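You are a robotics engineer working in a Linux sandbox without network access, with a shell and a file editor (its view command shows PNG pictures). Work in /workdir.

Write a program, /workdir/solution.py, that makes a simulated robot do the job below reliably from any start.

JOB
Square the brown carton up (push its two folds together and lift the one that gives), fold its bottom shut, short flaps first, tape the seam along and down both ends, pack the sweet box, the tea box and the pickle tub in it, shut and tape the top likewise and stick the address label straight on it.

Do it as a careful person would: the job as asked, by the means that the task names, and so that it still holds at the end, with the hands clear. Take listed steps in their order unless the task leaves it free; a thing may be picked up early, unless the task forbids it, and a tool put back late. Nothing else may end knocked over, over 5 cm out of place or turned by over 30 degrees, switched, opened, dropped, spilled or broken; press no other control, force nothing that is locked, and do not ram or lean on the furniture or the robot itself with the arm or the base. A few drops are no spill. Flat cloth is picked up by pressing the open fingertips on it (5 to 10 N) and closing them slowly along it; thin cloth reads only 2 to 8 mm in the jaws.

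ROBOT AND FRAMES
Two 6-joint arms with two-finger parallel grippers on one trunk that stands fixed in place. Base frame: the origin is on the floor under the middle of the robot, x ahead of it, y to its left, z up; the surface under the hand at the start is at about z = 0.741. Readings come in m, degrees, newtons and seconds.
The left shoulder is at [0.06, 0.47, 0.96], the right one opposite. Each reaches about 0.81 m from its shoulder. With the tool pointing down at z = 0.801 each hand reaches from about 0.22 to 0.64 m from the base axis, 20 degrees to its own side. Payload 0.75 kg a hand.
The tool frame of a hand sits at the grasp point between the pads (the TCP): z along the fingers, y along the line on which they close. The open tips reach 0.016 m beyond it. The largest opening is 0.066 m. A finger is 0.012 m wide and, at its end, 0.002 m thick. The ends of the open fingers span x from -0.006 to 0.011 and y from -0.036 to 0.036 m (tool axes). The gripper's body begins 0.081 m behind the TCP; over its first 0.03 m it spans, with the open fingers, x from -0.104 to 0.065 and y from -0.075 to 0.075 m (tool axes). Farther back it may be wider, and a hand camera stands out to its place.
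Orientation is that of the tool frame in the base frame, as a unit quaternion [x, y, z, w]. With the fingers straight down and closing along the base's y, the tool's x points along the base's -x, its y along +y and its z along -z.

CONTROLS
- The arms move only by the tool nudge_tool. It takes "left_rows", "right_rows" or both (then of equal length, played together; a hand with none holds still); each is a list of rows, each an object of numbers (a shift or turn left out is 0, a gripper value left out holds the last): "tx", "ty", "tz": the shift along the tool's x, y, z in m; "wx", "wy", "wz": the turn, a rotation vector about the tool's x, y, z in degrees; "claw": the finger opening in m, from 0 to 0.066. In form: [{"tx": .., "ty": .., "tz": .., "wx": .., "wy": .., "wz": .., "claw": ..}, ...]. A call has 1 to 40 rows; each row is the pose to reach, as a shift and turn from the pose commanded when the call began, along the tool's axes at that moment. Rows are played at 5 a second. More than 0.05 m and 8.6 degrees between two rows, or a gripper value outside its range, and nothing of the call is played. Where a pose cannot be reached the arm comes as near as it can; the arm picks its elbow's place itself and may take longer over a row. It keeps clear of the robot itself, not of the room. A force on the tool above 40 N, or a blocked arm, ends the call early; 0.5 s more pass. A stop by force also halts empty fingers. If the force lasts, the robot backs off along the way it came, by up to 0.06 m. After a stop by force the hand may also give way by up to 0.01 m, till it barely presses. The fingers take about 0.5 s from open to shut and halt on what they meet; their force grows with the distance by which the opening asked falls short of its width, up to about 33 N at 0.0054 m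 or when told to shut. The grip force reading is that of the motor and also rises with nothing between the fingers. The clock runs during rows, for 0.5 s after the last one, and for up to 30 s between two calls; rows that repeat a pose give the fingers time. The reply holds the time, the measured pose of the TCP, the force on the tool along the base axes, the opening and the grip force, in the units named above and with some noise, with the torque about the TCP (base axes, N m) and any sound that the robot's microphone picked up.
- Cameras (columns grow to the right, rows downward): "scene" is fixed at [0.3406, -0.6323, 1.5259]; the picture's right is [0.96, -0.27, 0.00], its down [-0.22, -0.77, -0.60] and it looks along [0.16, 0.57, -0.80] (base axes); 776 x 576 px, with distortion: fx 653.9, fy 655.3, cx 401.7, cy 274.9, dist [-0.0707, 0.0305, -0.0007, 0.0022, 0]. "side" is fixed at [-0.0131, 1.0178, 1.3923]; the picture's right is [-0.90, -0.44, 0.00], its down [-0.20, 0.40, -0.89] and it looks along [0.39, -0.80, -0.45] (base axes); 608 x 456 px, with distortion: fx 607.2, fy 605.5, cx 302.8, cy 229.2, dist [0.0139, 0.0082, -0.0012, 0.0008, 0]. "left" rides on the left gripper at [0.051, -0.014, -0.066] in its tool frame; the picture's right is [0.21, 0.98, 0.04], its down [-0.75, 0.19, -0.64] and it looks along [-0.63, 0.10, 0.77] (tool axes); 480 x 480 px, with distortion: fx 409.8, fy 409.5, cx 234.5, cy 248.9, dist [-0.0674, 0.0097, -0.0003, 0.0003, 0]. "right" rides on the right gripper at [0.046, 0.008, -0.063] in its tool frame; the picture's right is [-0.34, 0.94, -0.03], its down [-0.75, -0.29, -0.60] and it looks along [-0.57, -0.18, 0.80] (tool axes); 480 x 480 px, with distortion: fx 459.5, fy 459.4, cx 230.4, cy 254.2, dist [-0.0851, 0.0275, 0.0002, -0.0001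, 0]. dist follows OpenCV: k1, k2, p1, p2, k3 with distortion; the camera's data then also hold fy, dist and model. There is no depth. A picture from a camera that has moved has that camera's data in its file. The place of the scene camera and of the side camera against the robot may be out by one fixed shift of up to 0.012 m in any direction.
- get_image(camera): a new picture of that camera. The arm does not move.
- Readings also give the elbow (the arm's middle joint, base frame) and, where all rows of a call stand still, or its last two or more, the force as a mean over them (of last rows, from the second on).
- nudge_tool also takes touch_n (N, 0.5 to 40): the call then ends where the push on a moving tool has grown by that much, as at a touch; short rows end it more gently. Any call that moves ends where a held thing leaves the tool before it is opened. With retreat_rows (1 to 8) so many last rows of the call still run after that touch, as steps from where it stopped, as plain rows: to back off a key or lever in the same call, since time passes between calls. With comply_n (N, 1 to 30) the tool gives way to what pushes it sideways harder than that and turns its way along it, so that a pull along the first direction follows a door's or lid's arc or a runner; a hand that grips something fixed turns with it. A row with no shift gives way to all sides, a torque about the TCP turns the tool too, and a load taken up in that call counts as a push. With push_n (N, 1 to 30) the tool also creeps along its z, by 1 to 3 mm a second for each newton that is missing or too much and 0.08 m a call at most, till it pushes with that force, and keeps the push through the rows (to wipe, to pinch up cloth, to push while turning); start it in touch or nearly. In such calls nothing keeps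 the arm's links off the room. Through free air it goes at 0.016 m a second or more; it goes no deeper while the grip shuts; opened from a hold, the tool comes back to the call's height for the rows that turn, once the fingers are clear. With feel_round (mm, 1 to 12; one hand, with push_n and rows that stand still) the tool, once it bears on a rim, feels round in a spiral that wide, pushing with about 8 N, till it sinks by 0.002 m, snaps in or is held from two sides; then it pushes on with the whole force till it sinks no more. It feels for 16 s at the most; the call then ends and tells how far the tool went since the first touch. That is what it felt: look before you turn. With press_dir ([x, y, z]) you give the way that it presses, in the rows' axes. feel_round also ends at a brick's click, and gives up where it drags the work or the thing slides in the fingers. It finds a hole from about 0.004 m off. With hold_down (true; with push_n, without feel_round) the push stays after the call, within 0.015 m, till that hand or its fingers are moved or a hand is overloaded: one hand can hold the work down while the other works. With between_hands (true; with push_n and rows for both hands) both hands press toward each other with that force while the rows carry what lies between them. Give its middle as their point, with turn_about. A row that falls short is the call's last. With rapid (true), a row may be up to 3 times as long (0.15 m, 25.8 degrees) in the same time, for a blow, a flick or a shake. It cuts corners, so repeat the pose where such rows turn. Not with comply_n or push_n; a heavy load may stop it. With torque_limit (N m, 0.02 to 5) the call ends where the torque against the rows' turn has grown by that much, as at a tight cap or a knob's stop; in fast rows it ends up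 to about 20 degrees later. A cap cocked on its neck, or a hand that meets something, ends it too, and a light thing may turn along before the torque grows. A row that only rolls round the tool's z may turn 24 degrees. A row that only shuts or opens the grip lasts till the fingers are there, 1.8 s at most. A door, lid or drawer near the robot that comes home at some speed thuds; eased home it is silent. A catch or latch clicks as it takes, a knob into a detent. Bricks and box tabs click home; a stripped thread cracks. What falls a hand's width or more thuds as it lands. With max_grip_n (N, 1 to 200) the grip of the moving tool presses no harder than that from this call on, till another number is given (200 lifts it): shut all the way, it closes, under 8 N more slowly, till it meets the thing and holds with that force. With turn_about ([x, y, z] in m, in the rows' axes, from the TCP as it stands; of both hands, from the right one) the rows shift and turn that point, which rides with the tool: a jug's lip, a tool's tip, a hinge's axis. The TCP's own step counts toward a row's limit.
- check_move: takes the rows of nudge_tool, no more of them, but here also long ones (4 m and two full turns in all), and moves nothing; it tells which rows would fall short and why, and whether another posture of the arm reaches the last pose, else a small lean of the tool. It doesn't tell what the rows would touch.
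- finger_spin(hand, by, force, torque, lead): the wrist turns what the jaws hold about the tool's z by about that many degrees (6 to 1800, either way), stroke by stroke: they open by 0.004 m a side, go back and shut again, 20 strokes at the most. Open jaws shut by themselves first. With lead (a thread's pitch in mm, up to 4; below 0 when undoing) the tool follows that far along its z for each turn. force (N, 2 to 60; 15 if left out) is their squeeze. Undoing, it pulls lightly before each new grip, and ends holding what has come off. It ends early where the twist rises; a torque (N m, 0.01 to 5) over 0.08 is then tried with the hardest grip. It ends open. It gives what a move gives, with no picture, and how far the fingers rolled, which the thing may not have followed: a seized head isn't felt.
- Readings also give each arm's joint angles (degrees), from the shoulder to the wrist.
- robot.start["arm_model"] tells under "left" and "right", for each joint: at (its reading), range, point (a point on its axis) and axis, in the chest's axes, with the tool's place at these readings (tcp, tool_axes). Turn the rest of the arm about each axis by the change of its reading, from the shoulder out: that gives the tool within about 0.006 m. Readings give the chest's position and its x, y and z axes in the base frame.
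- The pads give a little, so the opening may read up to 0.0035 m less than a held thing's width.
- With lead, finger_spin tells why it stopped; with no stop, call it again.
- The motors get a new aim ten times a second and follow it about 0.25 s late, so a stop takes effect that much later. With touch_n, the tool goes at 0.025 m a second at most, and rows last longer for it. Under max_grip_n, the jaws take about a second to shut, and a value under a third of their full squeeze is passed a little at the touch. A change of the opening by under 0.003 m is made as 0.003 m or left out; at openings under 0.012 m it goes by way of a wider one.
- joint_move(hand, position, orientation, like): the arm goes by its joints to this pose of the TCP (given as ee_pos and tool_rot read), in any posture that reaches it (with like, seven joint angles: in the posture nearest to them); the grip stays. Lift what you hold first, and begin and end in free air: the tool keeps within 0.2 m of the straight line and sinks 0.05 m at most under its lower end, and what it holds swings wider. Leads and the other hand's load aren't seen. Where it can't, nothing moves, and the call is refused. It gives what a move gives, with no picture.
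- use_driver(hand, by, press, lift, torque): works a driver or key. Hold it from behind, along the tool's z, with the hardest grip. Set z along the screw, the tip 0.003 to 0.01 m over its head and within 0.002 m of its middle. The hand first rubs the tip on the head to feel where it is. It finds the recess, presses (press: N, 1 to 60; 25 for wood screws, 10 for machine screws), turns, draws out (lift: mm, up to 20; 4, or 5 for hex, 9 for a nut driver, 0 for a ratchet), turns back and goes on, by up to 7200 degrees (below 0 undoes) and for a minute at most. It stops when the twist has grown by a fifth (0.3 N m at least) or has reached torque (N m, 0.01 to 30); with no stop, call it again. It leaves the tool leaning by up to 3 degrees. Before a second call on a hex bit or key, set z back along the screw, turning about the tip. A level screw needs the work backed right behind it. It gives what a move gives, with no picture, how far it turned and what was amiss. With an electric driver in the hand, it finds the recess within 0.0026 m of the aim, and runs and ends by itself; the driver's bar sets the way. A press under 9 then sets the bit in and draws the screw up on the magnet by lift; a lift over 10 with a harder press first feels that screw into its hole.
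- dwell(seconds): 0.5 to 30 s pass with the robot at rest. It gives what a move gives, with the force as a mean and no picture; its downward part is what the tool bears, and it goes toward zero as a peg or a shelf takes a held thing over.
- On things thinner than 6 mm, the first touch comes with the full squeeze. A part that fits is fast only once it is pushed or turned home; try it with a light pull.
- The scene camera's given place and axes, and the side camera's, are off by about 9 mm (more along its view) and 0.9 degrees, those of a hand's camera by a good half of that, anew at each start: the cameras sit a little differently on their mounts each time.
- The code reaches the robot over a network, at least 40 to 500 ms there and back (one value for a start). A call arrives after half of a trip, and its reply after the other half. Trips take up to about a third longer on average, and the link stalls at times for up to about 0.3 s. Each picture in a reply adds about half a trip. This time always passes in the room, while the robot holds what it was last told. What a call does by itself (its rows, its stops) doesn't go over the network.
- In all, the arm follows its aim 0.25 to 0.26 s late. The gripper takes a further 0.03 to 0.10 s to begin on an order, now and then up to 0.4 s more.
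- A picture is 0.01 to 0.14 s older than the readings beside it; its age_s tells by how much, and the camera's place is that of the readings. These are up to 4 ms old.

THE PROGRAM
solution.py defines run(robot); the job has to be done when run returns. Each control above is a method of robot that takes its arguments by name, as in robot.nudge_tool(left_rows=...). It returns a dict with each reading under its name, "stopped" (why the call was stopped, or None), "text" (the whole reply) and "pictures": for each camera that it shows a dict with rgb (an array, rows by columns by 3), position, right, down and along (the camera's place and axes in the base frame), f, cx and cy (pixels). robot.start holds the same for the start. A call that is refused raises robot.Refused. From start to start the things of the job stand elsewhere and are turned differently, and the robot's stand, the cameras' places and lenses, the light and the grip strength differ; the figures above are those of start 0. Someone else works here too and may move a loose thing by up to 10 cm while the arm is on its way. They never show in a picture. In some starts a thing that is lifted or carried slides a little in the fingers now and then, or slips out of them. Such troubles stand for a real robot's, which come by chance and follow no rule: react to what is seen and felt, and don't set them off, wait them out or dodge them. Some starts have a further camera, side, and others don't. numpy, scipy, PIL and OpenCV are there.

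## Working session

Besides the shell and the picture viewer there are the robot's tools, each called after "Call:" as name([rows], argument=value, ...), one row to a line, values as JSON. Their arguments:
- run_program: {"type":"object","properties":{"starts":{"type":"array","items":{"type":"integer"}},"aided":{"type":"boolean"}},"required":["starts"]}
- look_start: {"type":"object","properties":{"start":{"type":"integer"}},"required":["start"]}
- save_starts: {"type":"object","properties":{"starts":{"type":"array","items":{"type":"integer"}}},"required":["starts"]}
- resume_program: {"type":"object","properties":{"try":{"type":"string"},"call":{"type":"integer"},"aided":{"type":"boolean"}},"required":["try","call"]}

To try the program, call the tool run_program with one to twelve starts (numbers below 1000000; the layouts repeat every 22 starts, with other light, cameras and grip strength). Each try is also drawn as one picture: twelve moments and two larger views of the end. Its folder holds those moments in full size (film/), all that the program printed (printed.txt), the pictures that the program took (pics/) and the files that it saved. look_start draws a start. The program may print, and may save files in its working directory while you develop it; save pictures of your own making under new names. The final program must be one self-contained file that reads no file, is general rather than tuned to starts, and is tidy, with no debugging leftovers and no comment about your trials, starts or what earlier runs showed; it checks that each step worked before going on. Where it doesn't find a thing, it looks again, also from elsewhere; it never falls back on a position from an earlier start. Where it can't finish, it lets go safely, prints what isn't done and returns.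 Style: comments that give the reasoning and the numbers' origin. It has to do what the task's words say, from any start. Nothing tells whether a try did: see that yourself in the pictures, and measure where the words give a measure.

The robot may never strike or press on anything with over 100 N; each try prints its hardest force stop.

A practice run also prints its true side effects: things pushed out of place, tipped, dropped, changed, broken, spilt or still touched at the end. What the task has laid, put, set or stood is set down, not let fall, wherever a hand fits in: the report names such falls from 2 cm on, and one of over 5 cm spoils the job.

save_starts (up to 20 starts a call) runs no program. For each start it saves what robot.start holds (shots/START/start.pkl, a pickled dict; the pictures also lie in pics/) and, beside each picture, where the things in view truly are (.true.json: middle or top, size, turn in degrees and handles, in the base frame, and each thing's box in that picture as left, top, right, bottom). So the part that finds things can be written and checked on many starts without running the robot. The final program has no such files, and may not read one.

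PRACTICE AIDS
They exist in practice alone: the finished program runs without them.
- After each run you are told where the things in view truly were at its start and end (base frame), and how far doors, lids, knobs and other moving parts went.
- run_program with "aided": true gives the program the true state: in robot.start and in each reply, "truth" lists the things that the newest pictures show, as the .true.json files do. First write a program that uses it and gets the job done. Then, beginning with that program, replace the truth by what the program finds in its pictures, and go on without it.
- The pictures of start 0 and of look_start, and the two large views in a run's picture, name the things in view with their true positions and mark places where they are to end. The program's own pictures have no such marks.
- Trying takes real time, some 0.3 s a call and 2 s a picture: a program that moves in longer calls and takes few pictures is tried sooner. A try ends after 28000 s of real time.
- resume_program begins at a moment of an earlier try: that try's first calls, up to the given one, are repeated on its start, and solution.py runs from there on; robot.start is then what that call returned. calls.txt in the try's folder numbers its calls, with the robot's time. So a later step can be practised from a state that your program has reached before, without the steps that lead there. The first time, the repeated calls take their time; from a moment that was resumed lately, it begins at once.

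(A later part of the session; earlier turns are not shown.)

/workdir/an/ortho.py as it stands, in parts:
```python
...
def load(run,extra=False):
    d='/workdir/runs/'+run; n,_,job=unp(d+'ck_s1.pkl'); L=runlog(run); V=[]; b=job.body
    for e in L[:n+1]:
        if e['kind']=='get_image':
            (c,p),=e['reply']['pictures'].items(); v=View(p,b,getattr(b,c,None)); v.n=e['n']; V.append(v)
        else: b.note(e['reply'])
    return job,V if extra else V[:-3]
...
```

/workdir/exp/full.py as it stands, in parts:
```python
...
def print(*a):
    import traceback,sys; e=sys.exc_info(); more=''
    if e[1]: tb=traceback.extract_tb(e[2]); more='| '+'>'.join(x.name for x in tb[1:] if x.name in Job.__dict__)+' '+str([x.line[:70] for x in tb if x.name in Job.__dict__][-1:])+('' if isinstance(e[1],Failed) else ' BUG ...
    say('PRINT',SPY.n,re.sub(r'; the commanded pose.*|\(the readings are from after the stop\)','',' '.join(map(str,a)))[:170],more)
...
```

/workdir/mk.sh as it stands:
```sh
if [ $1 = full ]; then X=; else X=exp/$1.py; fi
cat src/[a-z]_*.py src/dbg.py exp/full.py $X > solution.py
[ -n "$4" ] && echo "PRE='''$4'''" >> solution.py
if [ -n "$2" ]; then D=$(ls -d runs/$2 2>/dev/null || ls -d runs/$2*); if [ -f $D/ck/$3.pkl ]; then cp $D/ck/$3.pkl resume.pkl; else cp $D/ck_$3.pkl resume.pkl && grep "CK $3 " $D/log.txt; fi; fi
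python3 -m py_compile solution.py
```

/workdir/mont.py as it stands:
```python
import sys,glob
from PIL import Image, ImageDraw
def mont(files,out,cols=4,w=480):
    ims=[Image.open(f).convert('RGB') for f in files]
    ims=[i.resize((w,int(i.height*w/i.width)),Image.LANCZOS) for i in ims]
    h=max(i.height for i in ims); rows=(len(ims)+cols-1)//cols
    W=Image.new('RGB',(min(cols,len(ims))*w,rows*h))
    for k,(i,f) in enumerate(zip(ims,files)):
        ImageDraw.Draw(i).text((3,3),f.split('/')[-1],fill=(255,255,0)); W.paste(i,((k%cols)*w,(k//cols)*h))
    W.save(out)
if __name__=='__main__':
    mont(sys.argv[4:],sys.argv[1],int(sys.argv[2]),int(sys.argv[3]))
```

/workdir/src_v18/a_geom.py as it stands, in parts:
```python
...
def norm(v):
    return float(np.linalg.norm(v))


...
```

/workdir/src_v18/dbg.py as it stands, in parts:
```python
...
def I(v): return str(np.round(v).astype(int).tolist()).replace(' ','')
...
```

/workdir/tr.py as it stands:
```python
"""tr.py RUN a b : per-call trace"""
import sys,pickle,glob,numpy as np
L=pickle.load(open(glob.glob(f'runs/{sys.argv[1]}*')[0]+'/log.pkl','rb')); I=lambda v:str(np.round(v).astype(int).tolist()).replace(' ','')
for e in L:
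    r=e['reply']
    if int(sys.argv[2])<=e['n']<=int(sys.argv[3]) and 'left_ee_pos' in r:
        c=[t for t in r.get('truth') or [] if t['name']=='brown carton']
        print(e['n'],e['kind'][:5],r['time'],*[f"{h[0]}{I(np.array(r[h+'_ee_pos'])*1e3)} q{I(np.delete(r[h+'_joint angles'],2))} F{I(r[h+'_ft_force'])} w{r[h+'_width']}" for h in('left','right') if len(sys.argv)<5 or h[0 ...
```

```bash
cd /workdir && cat src/dbg.py exp/full.py; sed -n 100,142p runs/093_start306/calls.txt | tr '\n' ';'; ls runs/093_start306/film
```

```text
# ---- development only
import pickle, os, time, copy
LOG=open('log.txt','w')
def say(*a): LOG.write(' '.join(map(str,a))+'\n'); LOG.flush()
def I(v): return str(np.round(v).astype(int).tolist()).replace(' ','')
CAL0={'left':[-0.09,0.02,0.19,0.56,0.13,-2.86,-8.57,0.21,6.25,-0.09,0.04,0.03,2.84,0.75,2.34,-0.08,0.21,0.06],
'right':[0.28,-0.13,0.06,-2.52,-0.42,4.32,5.52,-3.94,-2.94,0.1,-0.03,0.05,-1.08,3.73,2.43,0.1,0.57,0.19]}
def cal0(h):
    z=np.array(CAL0[h]); return np.r_[np.radians(z[:6]),z[12:15]/1e3-[0,0,.001],np.radians(z[15:18]),z[6:9]/1e3,np.radians(z[9:12])]
class Spy:
    def __init__(s,robot,n=0,truth=None):
        s.r=robot; s.start=robot.start; s.Refused=robot.Refused; s.n=n; s.log=[]; s.T=dict(truth or {}); s.now={}; s.body=None; s.eat(robot.start,'start',{})
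    def eat(s,r,kind,kw):
        s.now={t['name']:t for t in r.get('truth') or []}; s.T.update(s.now)
        if kind=='get_image':
            os.makedirs('p',exist_ok=True)
            for c,p in r['pictures'].items():
                if 'mock' not in os.getcwd(): cv2.imwrite(f'p/{s.n:03d}_{c}.png',p['rgb'][...,::-1])
        elif kind!='start':
            extra=[l for l in r['text'].split('\n') if not l.startswith(('time:','left_','right_','chest')) and not any(k in l for k in('allow a turn','stops so far'))]
            if extra: say('TEXT',s.n,extra)
        s.log.append(dict(n=s.n,kind=kind,kw=kw,reply=r,errors=[a.errors.copy() for a in s.body.arms] if s.body else None))
    def __getattr__(s,name):
        if name.startswith('__'): raise AttributeError(name)
        def call(**kw):
            try: r=getattr(s.r,name)(**kw)
            except s.Refused as e:
                say('REFUSED',name,str(e)[:200]); raise
            s.n+=1; s.eat(r,name,kw); return r
        return call
    def carton(s,tag=''):
        c=s.T['brown carton']; g=lambda n:(lambda v:'?' if v is None else round(v))(s.now.get('brown carton '+n,{}).get('now'))
        say(f"{tag} #{s.n} C{I(np.array(c['centre'])*1e3)} yaw {c.get('yaw')} tilt {c.get('tilt')} wall {s.wall()} botLRFB {[g(n+' bottom flap') for n in('left','right','front','back')]} top {[g(n+' top flap') for n in('left','right','front','back')]}".replace("'","").replace(', ',','))
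    def wall(s):
        for n,f in(('left',1),('right',1),('back',-1)):
            if f'brown carton {n} wall' in s.now: return round(90+f*(s.now[f'brown carton {n} wall']['now']-90),1)
def show(tag,*arms):
    for a in arms: say(f"{tag} #{SPY.n} {a.hand[0]} e={I((a.pose.p-a.aim.p)*1e3)} er={I(np.degrees(to_vec(a.pose.R@a.aim.R.T)))} F={I(a.force)} w={a.width}")
def checkpoint(job,name):
    b=getattr(job,'body',job); r=b.robot; b.robot=None
    pickle.dump((SPY.n,SPY.T,job),open(f'ck_{name}.pkl','wb')); b.robot=r; say(f'== CK {name} #{SPY.n} t={b.reply["time"]}')
def begin(robot,make):
    global SPY
    import sys,types
    m=sys.modules.get(Pose.__module__) or sys.modules.setdefault(Pose.__module__,types.ModuleType(Pose.__module__))
    for k,v in list(globals().items()):
        if isinstance(v,type) and v.__module__==Pose.__module__: setattr(m,k,v)
    if robot.start.get('time')==0:
        SPY=Spy(robot); job=make(SPY)
    else:
        n,T,job=unp('/workdir/resume.pkl'); SPY=Spy(robot,n,T); getattr(job,'body',job).robot=SPY
    SPY.body=getattr(job,'body',job)
    return job
def tbox(t,grow=0):
    h=np.array(t['size'])/2+grow; return [Box(placed(t['centre'],t['yaw']),*zip(-h,h))]
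def world0(b):
    for a in b.arms: a.errors=cal0(a.hand); a.take_stock()
    b.things={n:tbox(SPY.T[n]) for n in('sweet box','tea box','pickle tub')}
    b.things['table']=[Box(Pose(),(.15,1.2),(-1,1),(.6,.741))]
    b.things['feeder']=[Box(placed((.62,.147,.741),-93),(-.06,.06),(-.075,.07),(0,.076))]
    b.things['leaflet']=[Box(placed((.83,-.214,.741),-93),(-.21,.21),(-.1,.1),(0,.265))]
    b.things['gun']=[x.moved(placed((.468,-.494,.770),21)) for x in GUN_BOXES]
GUN_BOXES=[Box(Pose(),(-.153,-.02),(-.027,-.007),(-.017,.017)),*[Box(placed((.036,.01,0),y),(-.053,.053),(-.021,.021),(-.029,.026)) for y in(0,45,90,135)],Box(Pose(),(.09,.153),(-.062,.02),(-.029,.029))]
def run(robot):
    global JOB
    t0=time.time(); JOB=job=begin(robot,MAKE)
    try: main(job)
    except Exception:
        import traceback,sys; e=sys.exc_info(); tb=traceback.extract_tb(e[2]); say('EXC',SPY.n,repr(e[1]),'>'.join(x.name for x in tb[2:]),'|',[x.line[:150] for x in tb if x.name in Job.__dict__][-1:],'' if isinstance(e[1],Failed) else tb[-1].line)
    finally:
        pickle.dump(SPY.log,open('log.pkl','wb')); say('real',round(time.time()-t0))
MAKE=Body
def true_carton(b,look=True):
    if look: b.robot.get_image(camera='scene')
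    T={n[13:]:t for n,t in SPY.now.items() if n.startswith('brown carton')}; N=('front','right','back','left')
    c=Carton(Pose(),SPY.wall()); A=[];B=[]
    for k,n in enumerate(N):
        t=T.get(n+' wall' if k else '')
        if t: A.append(c.wall(k).p); B.append(t['centre'])
        for e,en in((-1,'bottom'),(1,'top')):
            t=T.get(f'{n} {en} flap'); c.flaps[k,e]=SPY.T.get(f'brown carton {n} {en} flap',{'now':0})['now']
            if t: A.append(c.flap_box(k,e).pose.p); B.append(t['centre'])
    A,B=np.array(A),np.array(B); R=Rotation.align_vectors(B-B.mean(0),A-A.mean(0))[0].as_matrix()
    c.pose=Pose(B.mean(0)-R@A.mean(0),R); err=abs(c.pose@A-B).max()
    if err>.002: say('model err',err)
    b.things['carton']=c.boxes(); b.c=c
    return c
class Unp(pickle.Unpickler):
    def find_class(s,m,n): return globals()[n] if m in('<run_path>','__main__','builtins') and n in globals() else super().find_class(m,n)
def unp(f): return Unp(open(f,'rb')).load()
_begin=Body.begin
def begin_why(self,m,*a,**k):
    try: return _begin(self,m,*a,**k)
    except NoRoom as e:
        import sys
        if not QUIET and sys._getframe(1).f_code.co_name!='look': say('WHY',e); why(self,m,k.get('alone'))
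        raise
QUIET=False
def why(b,m,alone=False,ignored=()):
    out=[]; arm=getattr(b,m.hand); load=skin_of(m.load); far=Solids([Box(Pose(),(9,10),(9,10),(9,10))])
    S={n:Solids(v) for n,v in {**b.things,'trunk':TRUNK,**({} if alone else {'other':b.other(arm).boxes()})}.items() if n not in (*m.ignores,*ignored)}
    for j,o in enumerate(m.options):
        poses=between(o[1],.04,12.)
        for f in(0,1):
            path=arm.follow(poses,f)
            if path is None:
                n=next(n for n in range(len(poses)) if arm.follow(poses[max(n-1,0):n+1],f) is None); q=arm.solve(poses[n],f)
                out.append((-1+n/len(poses)*.5,f'opt{j} f{f} reach {n}/{len(poses)} p={I(poses[n].p*1e3)} q={None if q is None else I(np.degrees(q))}'))
            else:
                g,n,name=min((arm.clearance(q,m.opening,s,far if name in m.touches else s,load),n,name) for n,q in enumerate(path) for name,s in S.items())
                out.append((g,f'opt{j} f{f} gap {g:.3f} to {name} at {n}/{len(poses)} p={I(poses[n].p*1e3)}'))
    for _,t in sorted(out)[::-1][:1]: say('WHY',arm.hand,t)
Body.begin=begin_why
def row(tag,*arms):
    c=SPY.T['brown carton']; g=lambda n:(lambda v:'?' if v is None else round(v))(SPY.now.get('brown carton '+n,{}).get('now'))
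    say(f"{tag} #{SPY.n} "+' '.join(f"{a.hand[0]} e{I((a.pose.p-a.aim.p)*1e3)} F{I(a.force)}" for a in arms)+f" C{I(np.array(c['centre'])*1e3)} y{c.get('yaw'):.0f} t{c.get('tilt')} w{SPY.wall()} {[g(n+f' {ROWEND} flap') for n in('left','right','front','back')]}".replace("'","").replace(', ',','))
ROWEND='bottom'
_note=Body.note
JOB=None
def note_ck(self,reply):
    ok=_note(self,reply)
    if JOB is not None and 'mock' not in os.getcwd():
        os.makedirs('ck',exist_ok=True); r=self.robot; self.robot=None; pickle.dump((SPY.n,SPY.T,JOB),open(f'ck/{SPY.n}.pkl','wb')); self.robot=r
    return ok
Body.note=note_ck
Arm.grasp=0.; Job.gun_shift=Pose()
Job.gun_way=None; Thing.middle=np.array([-.02,0,.04])

MAKE=Job
STOP=None; PRE=''
def truth_carton(T):
    T={n[13:]:t for n,t in T.items() if n.startswith('brown carton')}; N=('front','right','back','left')
    w=next((90+f*(T[f'{n} wall']['now']-90) for n,f in(('left',1),('right',1),('back',-1)) if f'{n} wall' in T),None)
    if w is None: return None
    c=Carton(Pose(),w); A=[];B=[]
    for k,n in enumerate(N):
        t=T.get(n+' wall' if k else '')
        if t: A.append(c.wall(k).p); B.append(t['centre'])
        for e,en in((-1,'bottom'),(1,'top')):
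            t=T.get(f'{n} {en} flap'); c.flaps[k,e]=t['now'] if t else np.nan
            if t: A.append(c.flap_box(k,e).pose.p); B.append(t['centre'])
    A,B=np.array(A),np.array(B); R=Rotation.align_vectors(B-B.mean(0),A-A.mean(0))[0].as_matrix()
    c.pose=Pose(B.mean(0)-R@A.mean(0),R); return c
def merged(views):
    T={}
    for v in views: T.update(v.truth)
    return T
_picture=Sight.picture
def picture(self,arm=None):
    v=_picture(self,arm); v.n=SPY.n; v.truth=dict(SPY.now); return v
Sight.picture=picture
def gauge(): return getattr(JOB,'G',Pose())
SHARES=[]
_polish=polish
def polish(*a,**k):
    r=_polish(*a,**k); SHARES.append(r[1]); return r
_track=Bench.track
def track(self,views,shift=.015,corners=None,flaps=None):
    SHARES.clear(); last=self.carton; t0=time.time(); c=_track(self,views,shift,corners,flaps); t=truth_carton(merged(views))
    os.makedirs('tr',exist_ok=True); pickle.dump(([v.n for v in views],[(v.rgb,v.told,v.q,v.arm and v.arm.hand,v.focal,v.centre,v.dist,v.pose,v.robot) for v in views],last,(shift,corners,flaps),t,gauge(),c),open(f'tr/{SPY.n}.pkl','wb'))
    s=f'track #{SPY.n} v{len(views)} {time.time()-t0:.0f}s share {max(SHARES+[0]):.2f}'
    if c: s+=f' moved {I((c.middle-last.middle)*1e3)} {wrap(azimuth(c.pose.R[:,0])-azimuth(last.pose.R[:,0]),180):.0f} corner {c.corner:.0f} flaps {I([c.flaps[k] for k in flaps or {}])}'
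    if t:
        e=c or last; e=e.at(gauge()@e.pose); up=abs(e.pose.R[2,1])>.5
        s+=f' | ERR {I((e.middle-t.middle)*1e3)} {wrap(azimuth(e.pose.R[:,0])-azimuth(t.pose.R[:,0]),180):.1f} true corner {t.corner:.0f} tilt {np.degrees(np.arccos(min(1,abs(t.pose.R[2,1 if up else 2])))):.0f} flaps '+str([round(t.flaps[t.facing(-e.wall(k[0]).R[:,2])],0) for k in flaps or {}]).replace('.0','').replace(' ','')
    say(s); return c
Bench.track=track
def report(tag,thing,views,ok):
    t=merged(views).get({'tape gun':'red tape gun'}.get(thing.name,thing.name)); s=f'{tag} #{SPY.n} {thing.name} {ok}'
    if t and ok and hasattr(JOB,'G'):
        p=gauge()@thing.pose; s+=f' ERR {I((p.p-t["centre"])[:2]*1e3)} {wrap(azimuth(p.R[:,0])-t["yaw"]-90*(thing.name=="address label"),thing.period):.0f}'
        if norm((p.p-t["centre"])[:2])<.004 and (thing.period<90 or abs(wrap(azimuth(p.R[:,0])-t["yaw"]-90*(thing.name=="address label"),thing.period))<3): return ok
    if hasattr(JOB,'G') or not ok: say(s)
    return ok
_spot=Bench.spot; Bench.spot=lambda s,thing,views,bar=0:_spot(s,thing,views,1) if bar else report('spot',thing,views,_spot(s,thing,views))
_confirm=Bench.confirm; Bench.confirm=lambda s,thing,view:report('confirm',thing,[view],_confirm(s,thing,view))
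def main(job):
    steps=job.steps()+[('tidying up',job.tidy_up)]; exec(PRE,globals(),dict(job=job,body=job.body,bench=job.bench,left=job.left,right=job.right))
    for k in range(getattr(job,'k',0),STOP or len(steps)):
        job.k=k; checkpoint(job,f's{k}'); say('--',steps[k][0])
        if not job.accomplish(*steps[k]): say('EXC gave up'); break
        if k==0:
            t=truth_carton(SPY.T)
            if t: job.G=t.pose@job.bench.carton.pose.inv(); say('gauge',I((job.G@job.bench.carton.middle-job.bench.carton.middle)*1e3),round(azimuth(job.G.R[:,0]),1))
            class V: truth=SPY.T
            for g in(*job.bench.goods,job.bench.gun,job.bench.label): report('survey',g,[V],True)
        if k==1: job.plan.swept=[]; say(' '.join(f'{n} {I([*s.p[:2]*1e3,azimuth(s.R[:,0])])}' for n,s in vars(job.plan).items() if isinstance(s,Pose)))
_bare=Bench.shows_bare
def shows_bare(s,views,normal,spots):
    v=_bare(s,views,normal,spots)
    if v: say('bare',SPY.n,len(views),I(normal),'False')
    return v
Bench.shows_bare=shows_bare
_roller=Bench.find_roller
def find_roller(s,view,guess):
    v=_roller(s,view,guess); say('roller',SPY.n,I(guess*1e3),'False' if v is None else I((v-guess)*1e3)); return v
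Bench.find_roller=find_roller
def print(*a):
    import traceback,sys; e=sys.exc_info(); more=''
    if e[1]: tb=traceback.extract_tb(e[2]); more='| '+'>'.join(x.name for x in tb[1:] if x.name in Job.__dict__)+' '+str([x.line[:70] for x in tb if x.name in Job.__dict__][-1:])+('' if isinstance(e[1],Failed) else ' BUG '+repr(e[1])+tb[-1].line)
    say('PRINT',SPY.n,re.sub(r'; the commanded pose.*|\(the readings are from after the stop\)','',' '.join(map(str,a)))[:170],more)
Carton.facing=lambda s,d:(min(range(4),key=lambda k:s.wall(k).R[:,2]@d),s.upper)
Job.label_manner=None; Job.slip=np.zeros(3)
_share=Sight.share
def share(s,view,colour,points):
    v=_share(s,view,colour,points); say('share',SPY.n,colour,round(v,2),view.sees(points).sum(),len(points),'False' if v<.6 else ''); return v
Sight.share=share
_packed=Bench.packed
def packed(s,good):
    v=_packed(s,good); say('packed',SPY.n,good.name,v); return v
Bench.packed=packed
100 178.3 s joint_move;101 179.9 s joint_move;102 181.2 s joint_move;103 182.8 s joint_move;104 184.1 s joint_move;105 185.8 s joint_move;106 187.0 s joint_move;107 188.5 s nudge_tool;108 189.9 s nudge_tool;109 191.0 s nudge_tool;110 193.1 s nudge_tool;111 194.8 s nudge_tool;112 196.7 s nudge_tool;113 196.8 s get_image;114 200.8 s joint_move;115 202.0 s dwell;116 202.2 s get_image;117 202.5 s get_image;118 204.7 s nudge_tool;119 207.4 s joint_move;120 209.5 s nudge_tool;121 212.1 s joint_move;122 214.2 s nudge_tool;123 215.2 s nudge_tool;124 216.4 s nudge_tool;125 218.1 s nudge_tool;126 219.6 s nudge_tool;127 221.6 s nudge_tool;128 222.7 s nudge_tool;129 224.4 s nudge_tool;130 225.9 s nudge_tool;131 228.0 s nudge_tool;132 230.5 s joint_move;133 232.4 s joint_move;134 234.2 s nudge_tool;135 236.6 s joint_move;136 237.7 s dwell;137 237.9 s get_image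;138 239.8 s nudge_tool;139 241.4 s joint_move;140 242.6 s dwell;141 242.8 s get_image;142 243.1 s get_image;00_0s.png
01_8s.png
02_29s.png
03_51s.png
04_70s.png
05_128s.png
06_157s.png
07_180s.png
08_214s.png
09_257s.png
10_298s.png
11_355s.png
```

View /workdir/runs/093_start306/film.png

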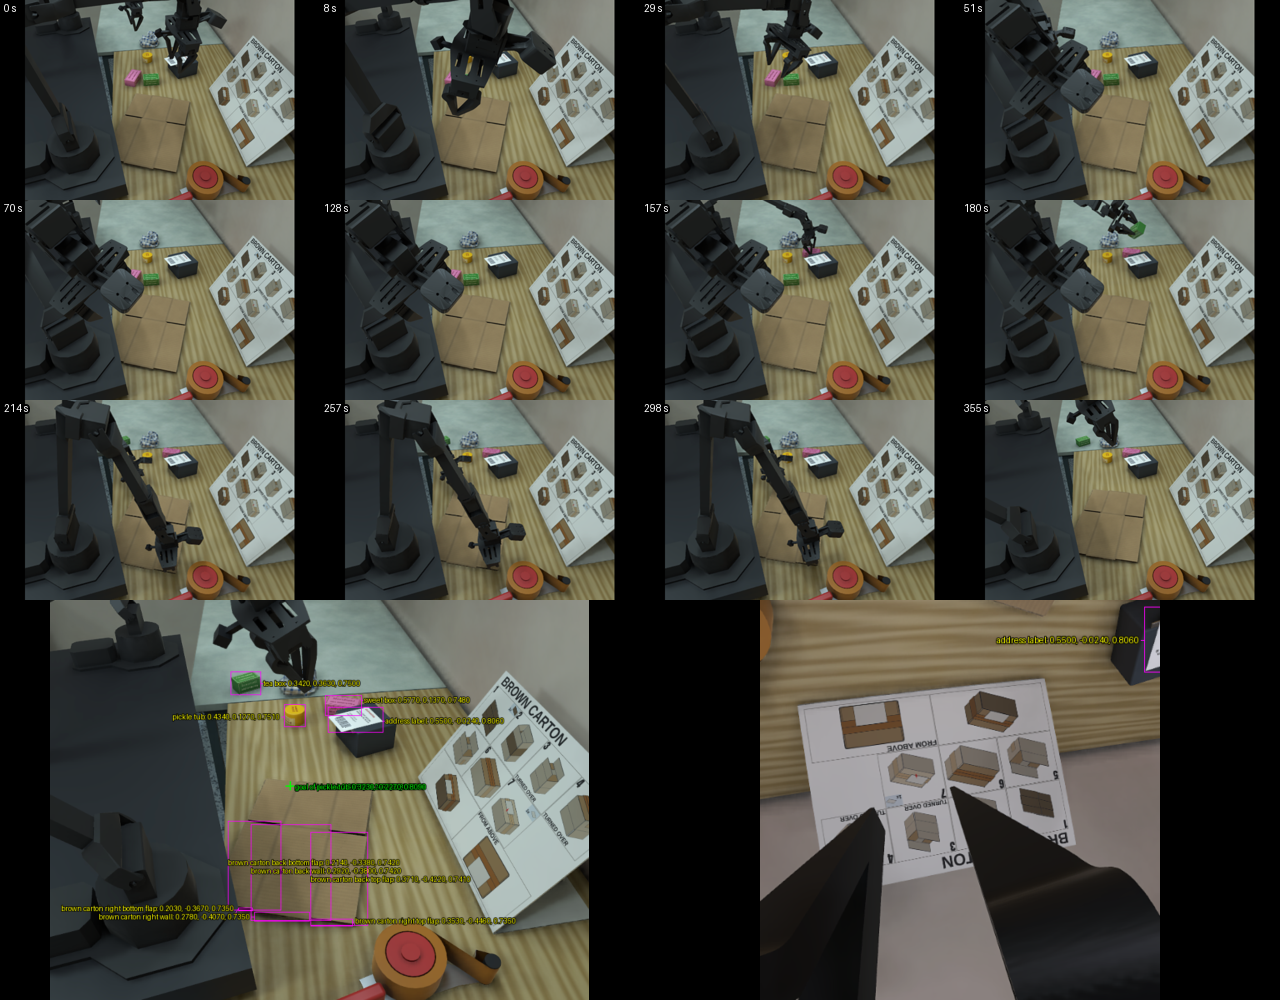

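```bash
cd /workdir && rm -f resume.pkl; sh mk.sh full; ls runs/093_start304/pics | grep png | tail -42 | tr '\n' ' '; echo; ls runs/093_start305/pics | grep png | awk -F_ '$1>330 && $1<560' | tr '\n' ' '
```

```text
279_scene.png 283_right.png 286_right.png 301_left.png 337_right.png 341_left.png 342_scene.png 345_left.png 348_right.png 349_scene.png 372_left.png 376_right.png 377_scene.png 389_left.png 393_right.png 394_scene.png 397_left.png 400_left.png 418_left.png 422_left.png 425_left.png 426_scene.png 429_left.png 432_left.png 448_left.png 453_left.png 456_left.png 484_left.png 487_right.png 488_scene.png 491_left.png 494_left.png 523_left.png 526_right.png 527_scene.png 530_left.png 533_left.png 562_left.png 565_right.png 566_scene.png 569_left.png 572_left.png 
335_right.png 339_left.png 340_scene.png 343_left.png 346_right.png 347_scene.png 368_left.png 373_right.png 374_scene.png 386_left.png 391_right.png 392_scene.png 403_left.png 407_right.png 408_scene.png 419_left.png 423_right.png 424_scene.png 429_left.png 432_right.png 433_scene.png 444_left.png 448_right.png 449_scene.png 460_left.png 464_right.png 465_scene.png 476_left.png 480_right.png 481_scene.png 486_left.png 489_right.png 490_scene.png 501_left.png 505_right.png 506_scene.png 517_left.png 521_right.png 522_scene.png 533_left.png 537_right.png 538_scene.png 543_left.png 546_right.png 547_scene.png 558_left.png 
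```

Call:
run_program(starts=[304,305,306], aided=true)

```text
start 304: the program ran to its end; ended at 1030 s after 605 calls; force stops 0; side effects: none; picture: runs/094_start304/film.png
truly, at the start (base frame, m): brown carton middle [0.46, -0.062, 0.735], turned -84.0 degrees; sweet box middle [0.465, 0.119, 0.751], turned 128.0 degrees; brown carton inside top [0.416, -0.067, 0.812], turned -84.0 degrees; tea box middle [0.392, 0.31, 0.753], turned -70.0 degrees; pickle tub middle [0.324, 0.171, 0.755], turned -152.0 degrees; address label middle [0.587, 0.162, 0.809], turned -79.0 degrees; brown carton left bottom flap middle [0.372, -0.041, 0.742], turned to 0.0 degrees (shut 90.0, open 0.0); brown carton front bottom flap middle [0.372, -0.071, 0.735], turned to 0.0 degrees (shut 90.0, open 0.0); brown carton left wall middle [0.457, -0.032, 0.742], turned to 2.0 degrees (shut 90.0, open 0.0); brown carton back bottom flap middle [0.387, -0.22, 0.744], turned to 0.0 degrees (shut 90.0, open 0.0); brown carton back wall middle [0.475, -0.211, 0.744], turned to 178.0 degrees (shut 90.0, open 0.0); brown carton left top flap middle [0.541, -0.024, 0.742], turned to 0.0 degrees (shut 90.0, open 0.0); brown carton right bottom flap middle [0.394, -0.25, 0.738], turned to -0.0 degrees (shut 90.0, open 0.0); brown carton front top flap middle [0.548, -0.053, 0.735], turned to 0.0 degrees (shut 90.0, open 0.0); brown carton back top flap middle [0.563, -0.202, 0.744], turned to 0.0 degrees (shut 90.0, open 0.0); label feeder middle [0.612, 0.167, 0.771], turned -79.0 degrees
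truly, at the end (base frame, m): brown carton middle [0.369, -0.112, 0.786], turned 155.0 degrees; sweet box middle [0.457, -0.083, 0.759], turned -115.0 degrees; brown carton inside top [0.401, -0.042, 0.741], turned 155.0 degrees; tea box middle [0.33, -0.039, 0.761], turned 68.0 degrees; pickle tub middle [0.388, -0.074, 0.758], turned 80.0 degrees; address label middle [0.417, -0.013, 0.838], turned -114.0 degrees; red tape gun middle [0.451, -0.41, 0.762], turned 57.0 degrees
truly, parts that move: brown carton left bottom flap turns from 90 (shut) to 0 (open) degrees: 0 at the start, -0.6 to 116 on the way, 89.7 at the end; brown carton front bottom flap turns from 90 (shut) to 0 (open) degrees: 0 at the start, -1 to 90.4 on the way, 90 at the end; brown carton left wall turns from 90 (shut) to 0 (open) degrees: 2 at the start, 2 to 135 on the way, 89.1 at the end; brown carton back bottom flap turns from 90 (shut) to 0 (open) degrees: 0 at the start, -24.5 to 91 on the way, 90 at the end; brown carton back wall turns from 90 (shut) to 0 (open) degrees: 178 at the start, 45 to 178 on the way, 90.9 at the end; brown carton left top flap turns from 90 (shut) to 0 (open) degrees: 0 at the start, -1.4 to 106.1 on the way, 90 at the end; brown carton right bottom flap turns from 90 (shut) to 0 (open) degrees: -0 at the start, -0.1 to 102.1 on the way, 89.7 at the end; brown carton front top flap turns from 90 (shut) to 0 (open) degrees: 0 at the start, -88 to 90.4 on the way, 90.2 at the end

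start 305: the program ran to its end; ended at 1012 s after 578 calls; force stops 0; side effects: none; picture: runs/094_start305/film.png
truly, at the start (base frame, m): brown carton middle [0.456, -0.063, 0.734], turned -60.0 degrees; sweet box middle [0.429, 0.203, 0.752], turned 83.0 degrees; brown carton inside top [0.417, -0.085, 0.811], turned -60.0 degrees; tea box middle [0.333, 0.299, 0.754], turned 93.0 degrees; pickle tub middle [0.31, 0.132, 0.755], turned -151.0 degrees; address label middle [0.572, 0.173, 0.808], turned -80.0 degrees; brown carton left bottom flap middle [0.367, -0.079, 0.741], turned to 0.0 degrees (shut 90.0, open 0.0); brown carton front bottom flap middle [0.379, -0.107, 0.734], turned to 0.0 degrees (shut 90.0, open 0.0); brown carton left wall middle [0.44, -0.037, 0.741], turned to 2.0 degrees (shut 90.0, open 0.0); brown carton back bottom flap middle [0.453, -0.237, 0.743], turned to 0.0 degrees (shut 90.0, open 0.0); brown carton right bottom flap middle [0.472, -0.261, 0.737], turned to -0.0 degrees (shut 90.0, open 0.0); brown carton back wall middle [0.53, -0.193, 0.743], turned to 178.0 degrees (shut 90.0, open 0.0); brown carton left top flap middle [0.514, 0.006, 0.741], turned to 0.0 degrees (shut 90.0, open 0.0); brown carton right wall middle [0.546, -0.219, 0.737], turned to 2.0 degrees (shut 90.0, open 0.0); label feeder middle [0.598, 0.177, 0.77], turned -80.0 degrees; brown carton front top flap middle [0.532, -0.018, 0.734], turned to 0.0 degrees (shut 90.0, open 0.0)
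truly, at the end (base frame, m): brown carton middle [0.376, -0.092, 0.785], turned -176.0 degrees; sweet box middle [0.459, 0.315, 0.752], turned 159.0 degrees; brown carton inside top [0.371, -0.015, 0.74], turned -176.0 degrees; tea box middle [0.304, 0.315, 0.754], turned 2.0 degrees; pickle tub middle [0.606, 0.34, 0.755], turned -97.0 degrees; address label middle [0.572, 0.173, 0.808], turned -80.0 degrees; roti cloth middle [0.426, 0.519, 0.751], its own corners [[0.424, 0.563, 0.733], [0.46, 0.503, 0.733], [0.376, 0.441, 0.735], [0.379, 0.558, 0.763]], 17% lying open
truly, parts that move: brown carton left bottom flap turns from 90 (shut) to 0 (open) degrees: 0 at the start, 0 to 116.4 on the way, 89.8 at the end; brown carton front bottom flap turns from 90 (shut) to 0 (open) degrees: 0 at the start, -1.2 to 90.4 on the way, 90.1 at the end; brown carton left wall turns from 90 (shut) to 0 (open) degrees: 2 at the start, 2 to 135 on the way, 88.5 at the end; brown carton back bottom flap turns from 90 (shut) to 0 (open) degrees: 0 at the start, -16.7 to 90.9 on the way, 90.1 at the end; brown carton right bottom flap turns from 90 (shut) to 0 (open) degrees: -0 at the start, -0 to 103.3 on the way, 89.8 at the end; brown carton back wall turns from 90 (shut) to 0 (open) degrees: 178 at the start, 45 to 178 on the way, 91.5 at the end; brown carton left top flap turns from 90 (shut) to 0 (open) degrees: 0 at the start, -1.4 to 0 on the way, -1.3 at the end; brown carton right wall turns from 90 (shut) to 0 (open) degrees: 2 at the start, 2 to 135 on the way, 88.5 at the end

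start 306: the program ran to its end; ended at 382 s after 237 calls; force stops 4, the hardest at 51 N; side effects: none; picture: runs/094_start306/film.png
truly, at the start (base frame, m): brown carton middle [0.361, -0.283, 0.733], turned -121.0 degrees; sweet box middle [0.32, -0.027, 0.748], turned 55.0 degrees; brown carton inside top [0.323, -0.26, 0.809], turned -121.0 degrees; tea box middle [0.398, -0.07, 0.75], turned -12.0 degrees; pickle tub middle [0.434, 0.127, 0.751], turned -97.0 degrees; address label middle [0.55, -0.024, 0.806], turned -84.0 degrees; label feeder middle [0.575, -0.021, 0.768], turned -84.0 degrees; brown carton back top flap middle [0.359, -0.457, 0.742], turned to 0.0 degrees (shut 90.0, open 0.0); brown carton right top flap middle [0.34, -0.481, 0.735], turned to -0.0 degrees (shut 90.0, open 0.0); brown carton back wall middle [0.283, -0.411, 0.742], turned to 178.0 degrees (shut 90.0, open 0.0); brown carton front top flap middle [0.437, -0.329, 0.733], turned to 0.0 degrees (shut 90.0, open 0.0); brown carton right wall middle [0.268, -0.437, 0.735], turned to 2.0 degrees (shut 90.0, open 0.0); brown carton left bottom flap middle [0.304, -0.213, 0.739], turned to 0.0 degrees (shut 90.0, open 0.0); brown carton left top flap middle [0.449, -0.301, 0.739], turned to 0.0 degrees (shut 90.0, open 0.0); brown carton left wall middle [0.376, -0.257, 0.739], turned to 2.0 degrees (shut 90.0, open 0.0); brown carton back bottom flap middle [0.207, -0.365, 0.742], turned to 0.0 degrees (shut 90.0, open 0.0)
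truly, at the end (base frame, m): brown carton middle [0.362, -0.245, 0.733], turned -118.0 degrees; sweet box middle [0.573, 0.139, 0.748], turned -32.0 degrees; brown carton inside top [0.322, -0.224, 0.809], turned -118.0 degrees; tea box middle [0.342, 0.362, 0.75], turned -164.0 degrees; pickle tub middle [0.683, 0.347, 0.751], turned -71.0 degrees; address label middle [0.55, -0.024, 0.806], turned -84.0 degrees; brown carton back wall middle [0.291, -0.377, 0.742], turned to 178.0 degrees (shut 90.0, open 0.0); brown carton back top flap middle [0.37, -0.419, 0.741], turned to 0.4 degrees (shut 90.0, open 0.0); brown carton right wall middle [0.277, -0.404, 0.735], turned to 2.0 degrees (shut 90.0, open 0.0); brown carton right top flap middle [0.352, -0.444, 0.735], turned to 0.0 degrees (shut 90.0, open 0.0); brown carton back bottom flap middle [0.213, -0.336, 0.742], turned to 0.0 degrees (shut 90.0, open 0.0); brown carton right bottom flap middle [0.202, -0.364, 0.735], turned to 0.0 degrees (shut 90.0, open 0.0)
truly, parts that move: brown carton back top flap turns from 90 (shut) to 0 (open) degrees: 0 at the start, 0 to 0.6 on the way, 0.4 at the end; brown carton right top flap turns from 90 (shut) to 0 (open) degrees: -0 at the start, -0.1 to -0 on the way, 0 at the end; brown carton back wall turns from 90 (shut) to 0 (open) degrees: 178 at the start, 178 to 178 on the way, 178 at the end; brown carton front top flap turns from 90 (shut) to 0 (open) degrees: 0 at the start, 0 to 0 on the way, 0 at the end; brown carton right wall turns from 90 (shut) to 0 (open) degrees: 2 at the start, 2 to 2 on the way, 2 at the end; brown carton left bottom flap turns from 90 (shut) to 0 (open) degrees: 0 at the start, 0 to 0.6 on the way, 0.5 at the end; brown carton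 left top flap turns from 90 (shut) to 0 (open) degrees: 0 at the start, 0 to 0 on the way, 0 at the end; brown carton left wall turns from 90 (shut) to 0 (open) degrees: 2 at the start, 2 to 2 on the way, 2 at the end
```

```bash
cd /workdir; grep -v "^==\|^share" runs/094_start306/log.txt | cut -c1-200 | head -24; n=$(grep -m1 "^TEXT.*force" runs/094_start306/log.txt | cut -d' ' -f2); ./py an/calls.py 094_start306/ $((n-14)) $((n+3)) bottom both 2>&1 | cut -c1-200; echo; sed -n '/-- turning the carton/,$p' runs/094_start305/log.txt | grep -v "^==" | cut -c1-200 | head -16; grep gauge runs/09[24]_*/log.txt
```

```text
-- finding the things
gauge [0,-5,3] -0.6
-- planning where to work
bottom [360,-100,-32] bend [360,-60,-65] flat [420,-200,-72] fill [340,-20,5] top [400,-140,-32]
-- making room
REFUSED joint_move it found no way there; nothing moved
REFUSED joint_move it found no way there; nothing moved
REFUSED joint_move it found no way there; nothing moved
REFUSED joint_move it found no way there; nothing moved
REFUSED joint_move it found no way there; nothing moved
confirm #120 pickle tub True ERR [4,-3] -1
-- opening the carton
TEXT 147 ['stopped in row 3 (right hand): the force on the tool passed its limit at 51 N (the readings are from after the stop); the commanded pose is now the measured one']
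PRINT 147 Trouble with opening the carton: a move was stopped: stopped in row 3 (right hand): the force on the tool passed its limit at 51 N  | open_carton>drag ['body.move_both({arm: [arm.pressing(b,
track #166 v3 1s share 0.71 moved [1,10,0] 1 corner 2 flaps [] | ERR [0,0,0] -0.1 true corner 2 tilt 0 flaps []
TEXT 172 ['stopped in row 3 (right hand): the force on the tool passed its limit at 42 N (the readings are from after the stop); the commanded pose is now the measured one']
PRINT 172 Trouble with opening the carton: a move was stopped: stopped in row 3 (right hand): the force on the tool passed its limit at 42 N  | open_carton>drag ['body.move_both({arm: [arm.pressing(b,
track #191 v3 1s share 0.73 moved [1,10,0] 0 corner 2 flaps [] | ERR [0,0,0] -0.1 true corner 2 tilt 0 flaps []
TEXT 197 ['stopped in row 3 (right hand): the force on the tool passed its limit at 40 N (the readings are from after the stop); the commanded pose is now the measured one']
PRINT 197 Trouble with opening the carton: a move was stopped: stopped in row 3 (right hand): the force on the tool passed its limit at 40 N  | open_carton>drag ['body.move_both({arm: [arm.pressing(b,
track #216 v3 1s share 0.75 moved [1,8,0] 1 corner 2 flaps [] | ERR [0,0,0] -0.1 true corner 2 tilt 0 flaps []
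TEXT 222 ['stopped in row 3 (right hand): the force on the tool passed its limit at 45 N (the readings are from after the stop); the commanded pose is now the measured one']
PRINT 222 Trouble with opening the carton: a move was stopped: stopped in row 3 (right hand): the force on the tool passed its limit at 45 N  | open_carton>drag ['body.move_both({arm: [arm.pressing(b,
EXC gave up
133 n l2 [679,354,758] F[-8,1,1] w53 r0 [185,-552,1081] F[0,0,-2] w66 C[361,-283,733] y-121 t0 w? [?,?,?,0]  
134 n l4 [679,354,746] F[-10,3,2] w53 r0 [185,-552,1081] F[0,0,-2] w66 C[361,-283,733] y-121 t0 w? [?,?,?,0]  
135 n l4 [681,353,746] F[-2,1,2] w66 r0 [185,-552,1081] F[0,0,-2] w66 C[361,-283,733] y-121 t0 w? [?,?,?,0]  
136 n l6 [633,363,818] F[12,-2,-2] w66 r0 [185,-552,1081] F[0,1,-2] w66 C[361,-283,733] y-121 t0 w? [?,?,?,0]  
137 g scene C[361,-283,733] y-121 t0 w? [?,?,?,0]  
138 j l0 [251,400,965] F[4,-2,2] w66 r0 [185,-552,1081] F[0,0,-3] w66 C[361,-283,733] y-121 t0 w? [?,?,?,0]  
139 d l0 [250,401,964] F[4,-1,2] w66 r0 [185,-552,1081] F[0,0,-2] w66 C[361,-283,733] y-121 t0 w? [?,?,?,0]  
140 g left C[361,-283,733] y-121 t0 w? [?,?,?,0]  
141 g scene C[361,-283,733] y-121 t0 w? [?,?,?,0]  
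142 n l4 [249,401,964] F[4,-1,1] w0 r0 [185,-552,1081] F[0,0,-2] w66 C[361,-283,733] y-121 t0 w? [?,?,?,0]  
143 j l0 [313,-157,771] F[-4,13,2] w0 r0 [185,-552,1081] F[0,0,-2] w66 C[361,-283,733] y-121 t0 w2 [0,?,0,0]  
144 n l0 [313,-158,771] F[-5,12,2] w0 r4 [184,-552,1081] F[-1,0,-4] w0 C[361,-283,733] y-121 t0 w2 [0,?,0,0]  
145 j l0 [313,-158,771] F[-4,12,2] w0 r0 [329,-527,772] F[1,-1,3] w0 C[361,-283,733] y-121 t0 w2 [0,?,0,0]  
146 n l7 [314,-159,741] F[-4,10,22] w0 r7 [329,-527,740] F[-7,0,30] w0 C[361,-283,736] y-121 t2 w2 [1,?,0,0]  
147 n l29 [312,-160,745] F[-5,12,1] w0 r29 [335,-526,741] F[4,0,1] w0 C[362,-284,736] y-120 t2 w2 [0,?,0,0]  stopped in row 3 (right hand): the force on the tool passed its limit 
148 n l0 [312,-160,746] F[-5,13,2] w0 r2 [334,-526,741] F[4,0,-2] w0 C[362,-284,736] y-120 t2 w2 [0,?,0,0]  
149 n l0 [312,-160,746] F[-5,12,2] w0 r4 [332,-526,741] F[2,-1,0] w25 C[360,-273,736] y-120 t2 w2 [0,?,0,?]  
150 n l0 [312,-160,746] F[-5,12,2] w0 r4 [324,-524,769] F[5,1,-3] w25 C[361,-273,733] y-120 t0 w2 [0,?,0,?]  

-- turning the carton over
track #356 v3 0s share 0.60 moved [2,1,1] 0 corner 90 flaps [] | ERR [1,1,1] -0.1 true corner 88 tilt 0 flaps []
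-- spreading its top flaps
track #373 v3 1s share 0.57 moved [-3,1,-1] 0 corner 90 flaps [-45,-16] | ERR [1,1,0] 0.2 true corner 88 tilt 0 flaps [-45,-44]
track #389 v3 1s share 0.52 moved [-2,0,0] -0 corner 90 flaps [-48,-16] | ERR [1,1,0] 0.2 true corner 88 tilt 0 flaps [-48,-47]
track #405 v3 1s share 0.50 moved [0,0,0] -0 corner 90 flaps [-49,-17] | ERR [2,1,1] 0.2 true corner 88 tilt 0 flaps [-49,-49]
PRINT 405 Trouble with spreading its top flaps: the long flaps do not stay spread | splay ["raise Failed('the long flaps do not stay spread')"]
track #414 v3 3s share 0.54 moved [-2,0,0] -0 corner 90 flaps [-16,-50,-3,0] | ERR [0,1,0] 0.1 true corner 88 tilt 0 flaps [-49,-49,-1,1]
track #430 v3 1s share 0.50 moved [0,1,0] -0 corner 90 flaps [-51,-17] | ERR [1,1,1] 0.2 true corner 88 tilt 0 flaps [-50,-50]
track #446 v3 0s share 0.52 moved [-2,0,0] -0 corner 90 flaps [-52,-17] | ERR [1,1,1] 0.2 true corner 88 tilt 0 flaps [-52,-51]
track #462 v3 1s share 0.54 moved [-1,0,0] 0 corner 90 flaps [-52,-17] | ERR [0,1,1] 0.2 true corner 88 tilt 0 flaps [-52,-51]
PRINT 462 Trouble with spreading its top flaps: the long flaps do not stay spread | splay ["raise Failed('the long flaps do not stay spread')"]
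track #471 v3 2s share 0.57 moved [-1,0,0] -0 corner 90 flaps [-17,-52,-2,0] | ERR [0,1,1] 0.0 true corner 88 tilt 0 flaps [-51,-52,-1,1]
track #487 v3 0s share 0.52 moved [-2,0,0] -0 corner 90 flaps [-52,-17] | ERR [-1,1,1] 0.1 true corner 88 tilt 0 flaps [-52,-52]
track #503 v3 1s share 0.53 moved [0,0,0] -0 corner 90 flaps [-52,-17] | ERR [0,1,1] 0.2 true corner 88 tilt 0 flaps [-52,-52]
track #519 v3 0s share 0.56 moved [-1,0,0] -0 corner 90 flaps [-53,-17] | ERR [0,1,1] 0.5 true corner 88 tilt 0 flaps [-52,-52]
runs/092_start153/log.txt:gauge [0,1,-1] -0.2
runs/092_start204/log.txt:gauge [4,14,0] 1.0
runs/092_start212/log.txt:gauge [-1,2,-1] 0.3
runs/092_start213/log.txt:gauge [2,1,-2] 0.1
runs/092_start214/log.txt:gauge [8,0,2] -0.0
runs/092_start215/log.txt:gauge [-6,-4,-2] -0.3
runs/092_start216/log.txt:gauge [-2,-2,0] -0.1
runs/092_start217/log.txt:gauge [-1,3,-2] 0.1
runs/092_start218/log.txt:gauge [1,-5,1] -0.8
runs/092_start219/log.txt:gauge [0,1,0] -0.4
runs/092_start220/log.txt:gauge [0,2,2] -0.0
runs/092_start221/log.txt:gauge [-3,-4,-1] -0.5
runs/094_start304/log.txt:gauge [-3,-2,-1] -0.2
runs/094_start305/log.txt:gauge [-1,2,-1] 0.1
runs/094_start306/log.txt:gauge [0,-5,3] -0.6
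```

```bash
cd /workdir && cat an/hits.py; ./py an/hits.py 094_start305:373; python3 mont.py v/b.png 3 420 runs/093_start304/pics/448_left.png runs/093_start304/pics/484_left.png runs/093_start304/pics/488_scene.png; cat > an/drag.py <<'EOF'
from dev import *
for d in sorted(sum((glob.glob('runs/'+a) for a in sys.argv[1:]),[])):
    try: L=[e for e in pickle.load(open(d+'/log.pkl','rb')) if e['kind']=='nudge_tool' and 'left_rows' in e['kw'] and 'right_rows' in e['kw']]
    except Exception: continue
    if len(L)<2 or L[0]['reply']['left_width']>.01: continue
    a,b=L[:2]; f=lambda e,h:I(np.array(e['reply'][h+'_ft_force'])); p=lambda e,h:I(1e3*np.array(e['reply'][h+'_ee_pos']))
    m=max(norm(e['reply'][h+'_ft_force']) for e in (a,b) for h in('left','right'))
    print(d[5:],int(d.split('start')[1])%22,round(m),'R',p(a,'right'),f(a,'right'),p(b,'right'),f(b,'right'),'L',f(a,'left'),f(b,'left'),(b['reply'].get('stopped') or '')[:30])
EOF
./py an/drag.py '09[124]_*' '084_*' | sort -k3 -n | tail -22
```

```text
import dev
from dev import *
exec(open('an/tr.py').read().split('def draw')[0].split('from dev import *')[1])
class B: things={}
ims=[]
for a in sys.argv[1:]:
    run,n=a.split(':'); J=unp(f'runs/{run}/ck_s2.pkl')[2]; body=B(); body.casts={(k.hand if k else None):v for k,v in (getattr(J.body,'casts',None) or J.bench.sight.casts).items()}
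    views,last,args,t,c=load(run,n); pl=(c or last).boxes()
    for v in views:
        v.body=body; e=Edges(v,pl,2).match(); h=e.hits(pl); im=v.rgb.copy(); P=v.pixels(e.points(pl)[:,:2])
        for (a,b),k,w in zip(P,h,e.weight): cv2.line(im,tuple(a.astype(int)),tuple(b.astype(int)),(0,255,0) if k else (255,255,0) if w>.25 else (255,0,0),1)
        print(run,n,v.arm,h.sum(),len(h)); 
        if len(P) and not v.arm: c0=P.reshape(-1,2).mean(0).astype(int); im=im[max(c0[1]-110,0):c0[1]+110,c0[0]-110:c0[0]+110]
        ims.append(im)
mont(ims,4,400)
094_start305 373 left 37 56
094_start305 373 right 20 56
094_start305 373 None 60 82
084_start116 6 23 R [595,-371,775] [1,0,19] [499,-298,776] [8,0,11] L [-7,10,19] [6,-8,8] 
091_start189 13 23 R [488,-340,770] [-4,-2,23] [543,-311,768] [-10,-4,17] L [-3,5,18] [3,-5,11] 
084_start114 4 24 R [412,-330,770] [-4,-3,24] [524,-305,771] [-8,-3,18] L [-1,1,17] [2,1,10] 
091_start134 2 24 R [457,-405,774] [-1,0,19] [471,-314,774] [-4,-7,18] L [-7,11,20] [4,-10,8] 
091_start188 12 24 R [481,-359,765] [-3,-1,24] [532,-285,764] [-5,-6,17] L [1,1,17] [4,-9,10] 
092_start214 16 24 R [456,-361,761] [-1,-2,24] [504,-301,762] [-1,-4,16] L [-2,4,18] [6,-8,8] 
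092_start216 18 24 R [387,-308,759] [-3,-3,24] [400,-211,759] [-3,-8,17] L [-3,3,17] [5,-8,8] 
084_start105 17 25 R [455,-302,764] [-4,-3,24] [498,-280,763] [-7,-6,17] L [-5,6,17] [4,-8,9] 
084_start106 18 25 R [388,-308,760] [-3,-3,25] [400,-211,759] [-2,-8,17] L [-4,4,17] [5,-9,10] 
084_start110 0 25 R [463,-330,768] [-3,-3,25] [517,-304,768] [-9,-3,20] L [-2,2,17] [-2,6,12] 
084_start87 21 25 R [360,-327,766] [-3,-1,25] [470,-296,764] [-9,-6,19] L [-3,2,18] [3,-7,12] 
092_start220 0 25 R [462,-325,769] [-2,0,25] [512,-301,768] [-8,-2,17] L [-5,5,18] [-2,6,12] 
094_start304 18 25 R [387,-308,760] [-3,-2,25] [399,-212,759] [-2,-7,16] L [0,0,18] [4,-8,10] 
084_start104 16 26 R [454,-361,762] [-6,-3,25] [505,-304,763] [-3,-5,16] L [-4,7,19] [6,-7,9] 
091_start121 11 26 R [341,-480,769] [-2,-2,26] [472,-330,770] [-9,-7,18] L [-4,13,20] [0,-7,10] 
092_start213 15 26 R [377,-374,761] [-3,-4,26] [507,-293,760] [-12,-8,20] L [-3,3,19] [0,-6,12] 
091_start191 15 27 R [377,-374,761] [-3,-4,26] [507,-294,761] [-10,-7,21] L [0,1,19] [0,-7,11] 
092_start218 20 27 R [331,-526,757] [-4,0,27] [565,-322,756] [-10,-7,21] L [-5,10,19] [0,-6,11] 
092_start153 21 28 R [358,-327,767] [-4,-3,28] [509,-288,765] [-11,-5,20] L [-1,3,19] [1,-6,12] 
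092_start219 21 29 R [356,-328,766] [-4,-4,28] [509,-290,766] [-10,-5,18] L [2,-2,18] [1,-7,11] 
091_start153 21 30 R [358,-327,766] [-3,-3,29] [509,-286,765] [-10,-5,20] L [-6,9,21] [-1,-3,12] 
094_start306 20 31 R [332,-526,755] [-7,0,30] [338,-525,756] [4,0,1] L [-4,10,22] [-5,12,1] stopped in row 3 (right hand):
```

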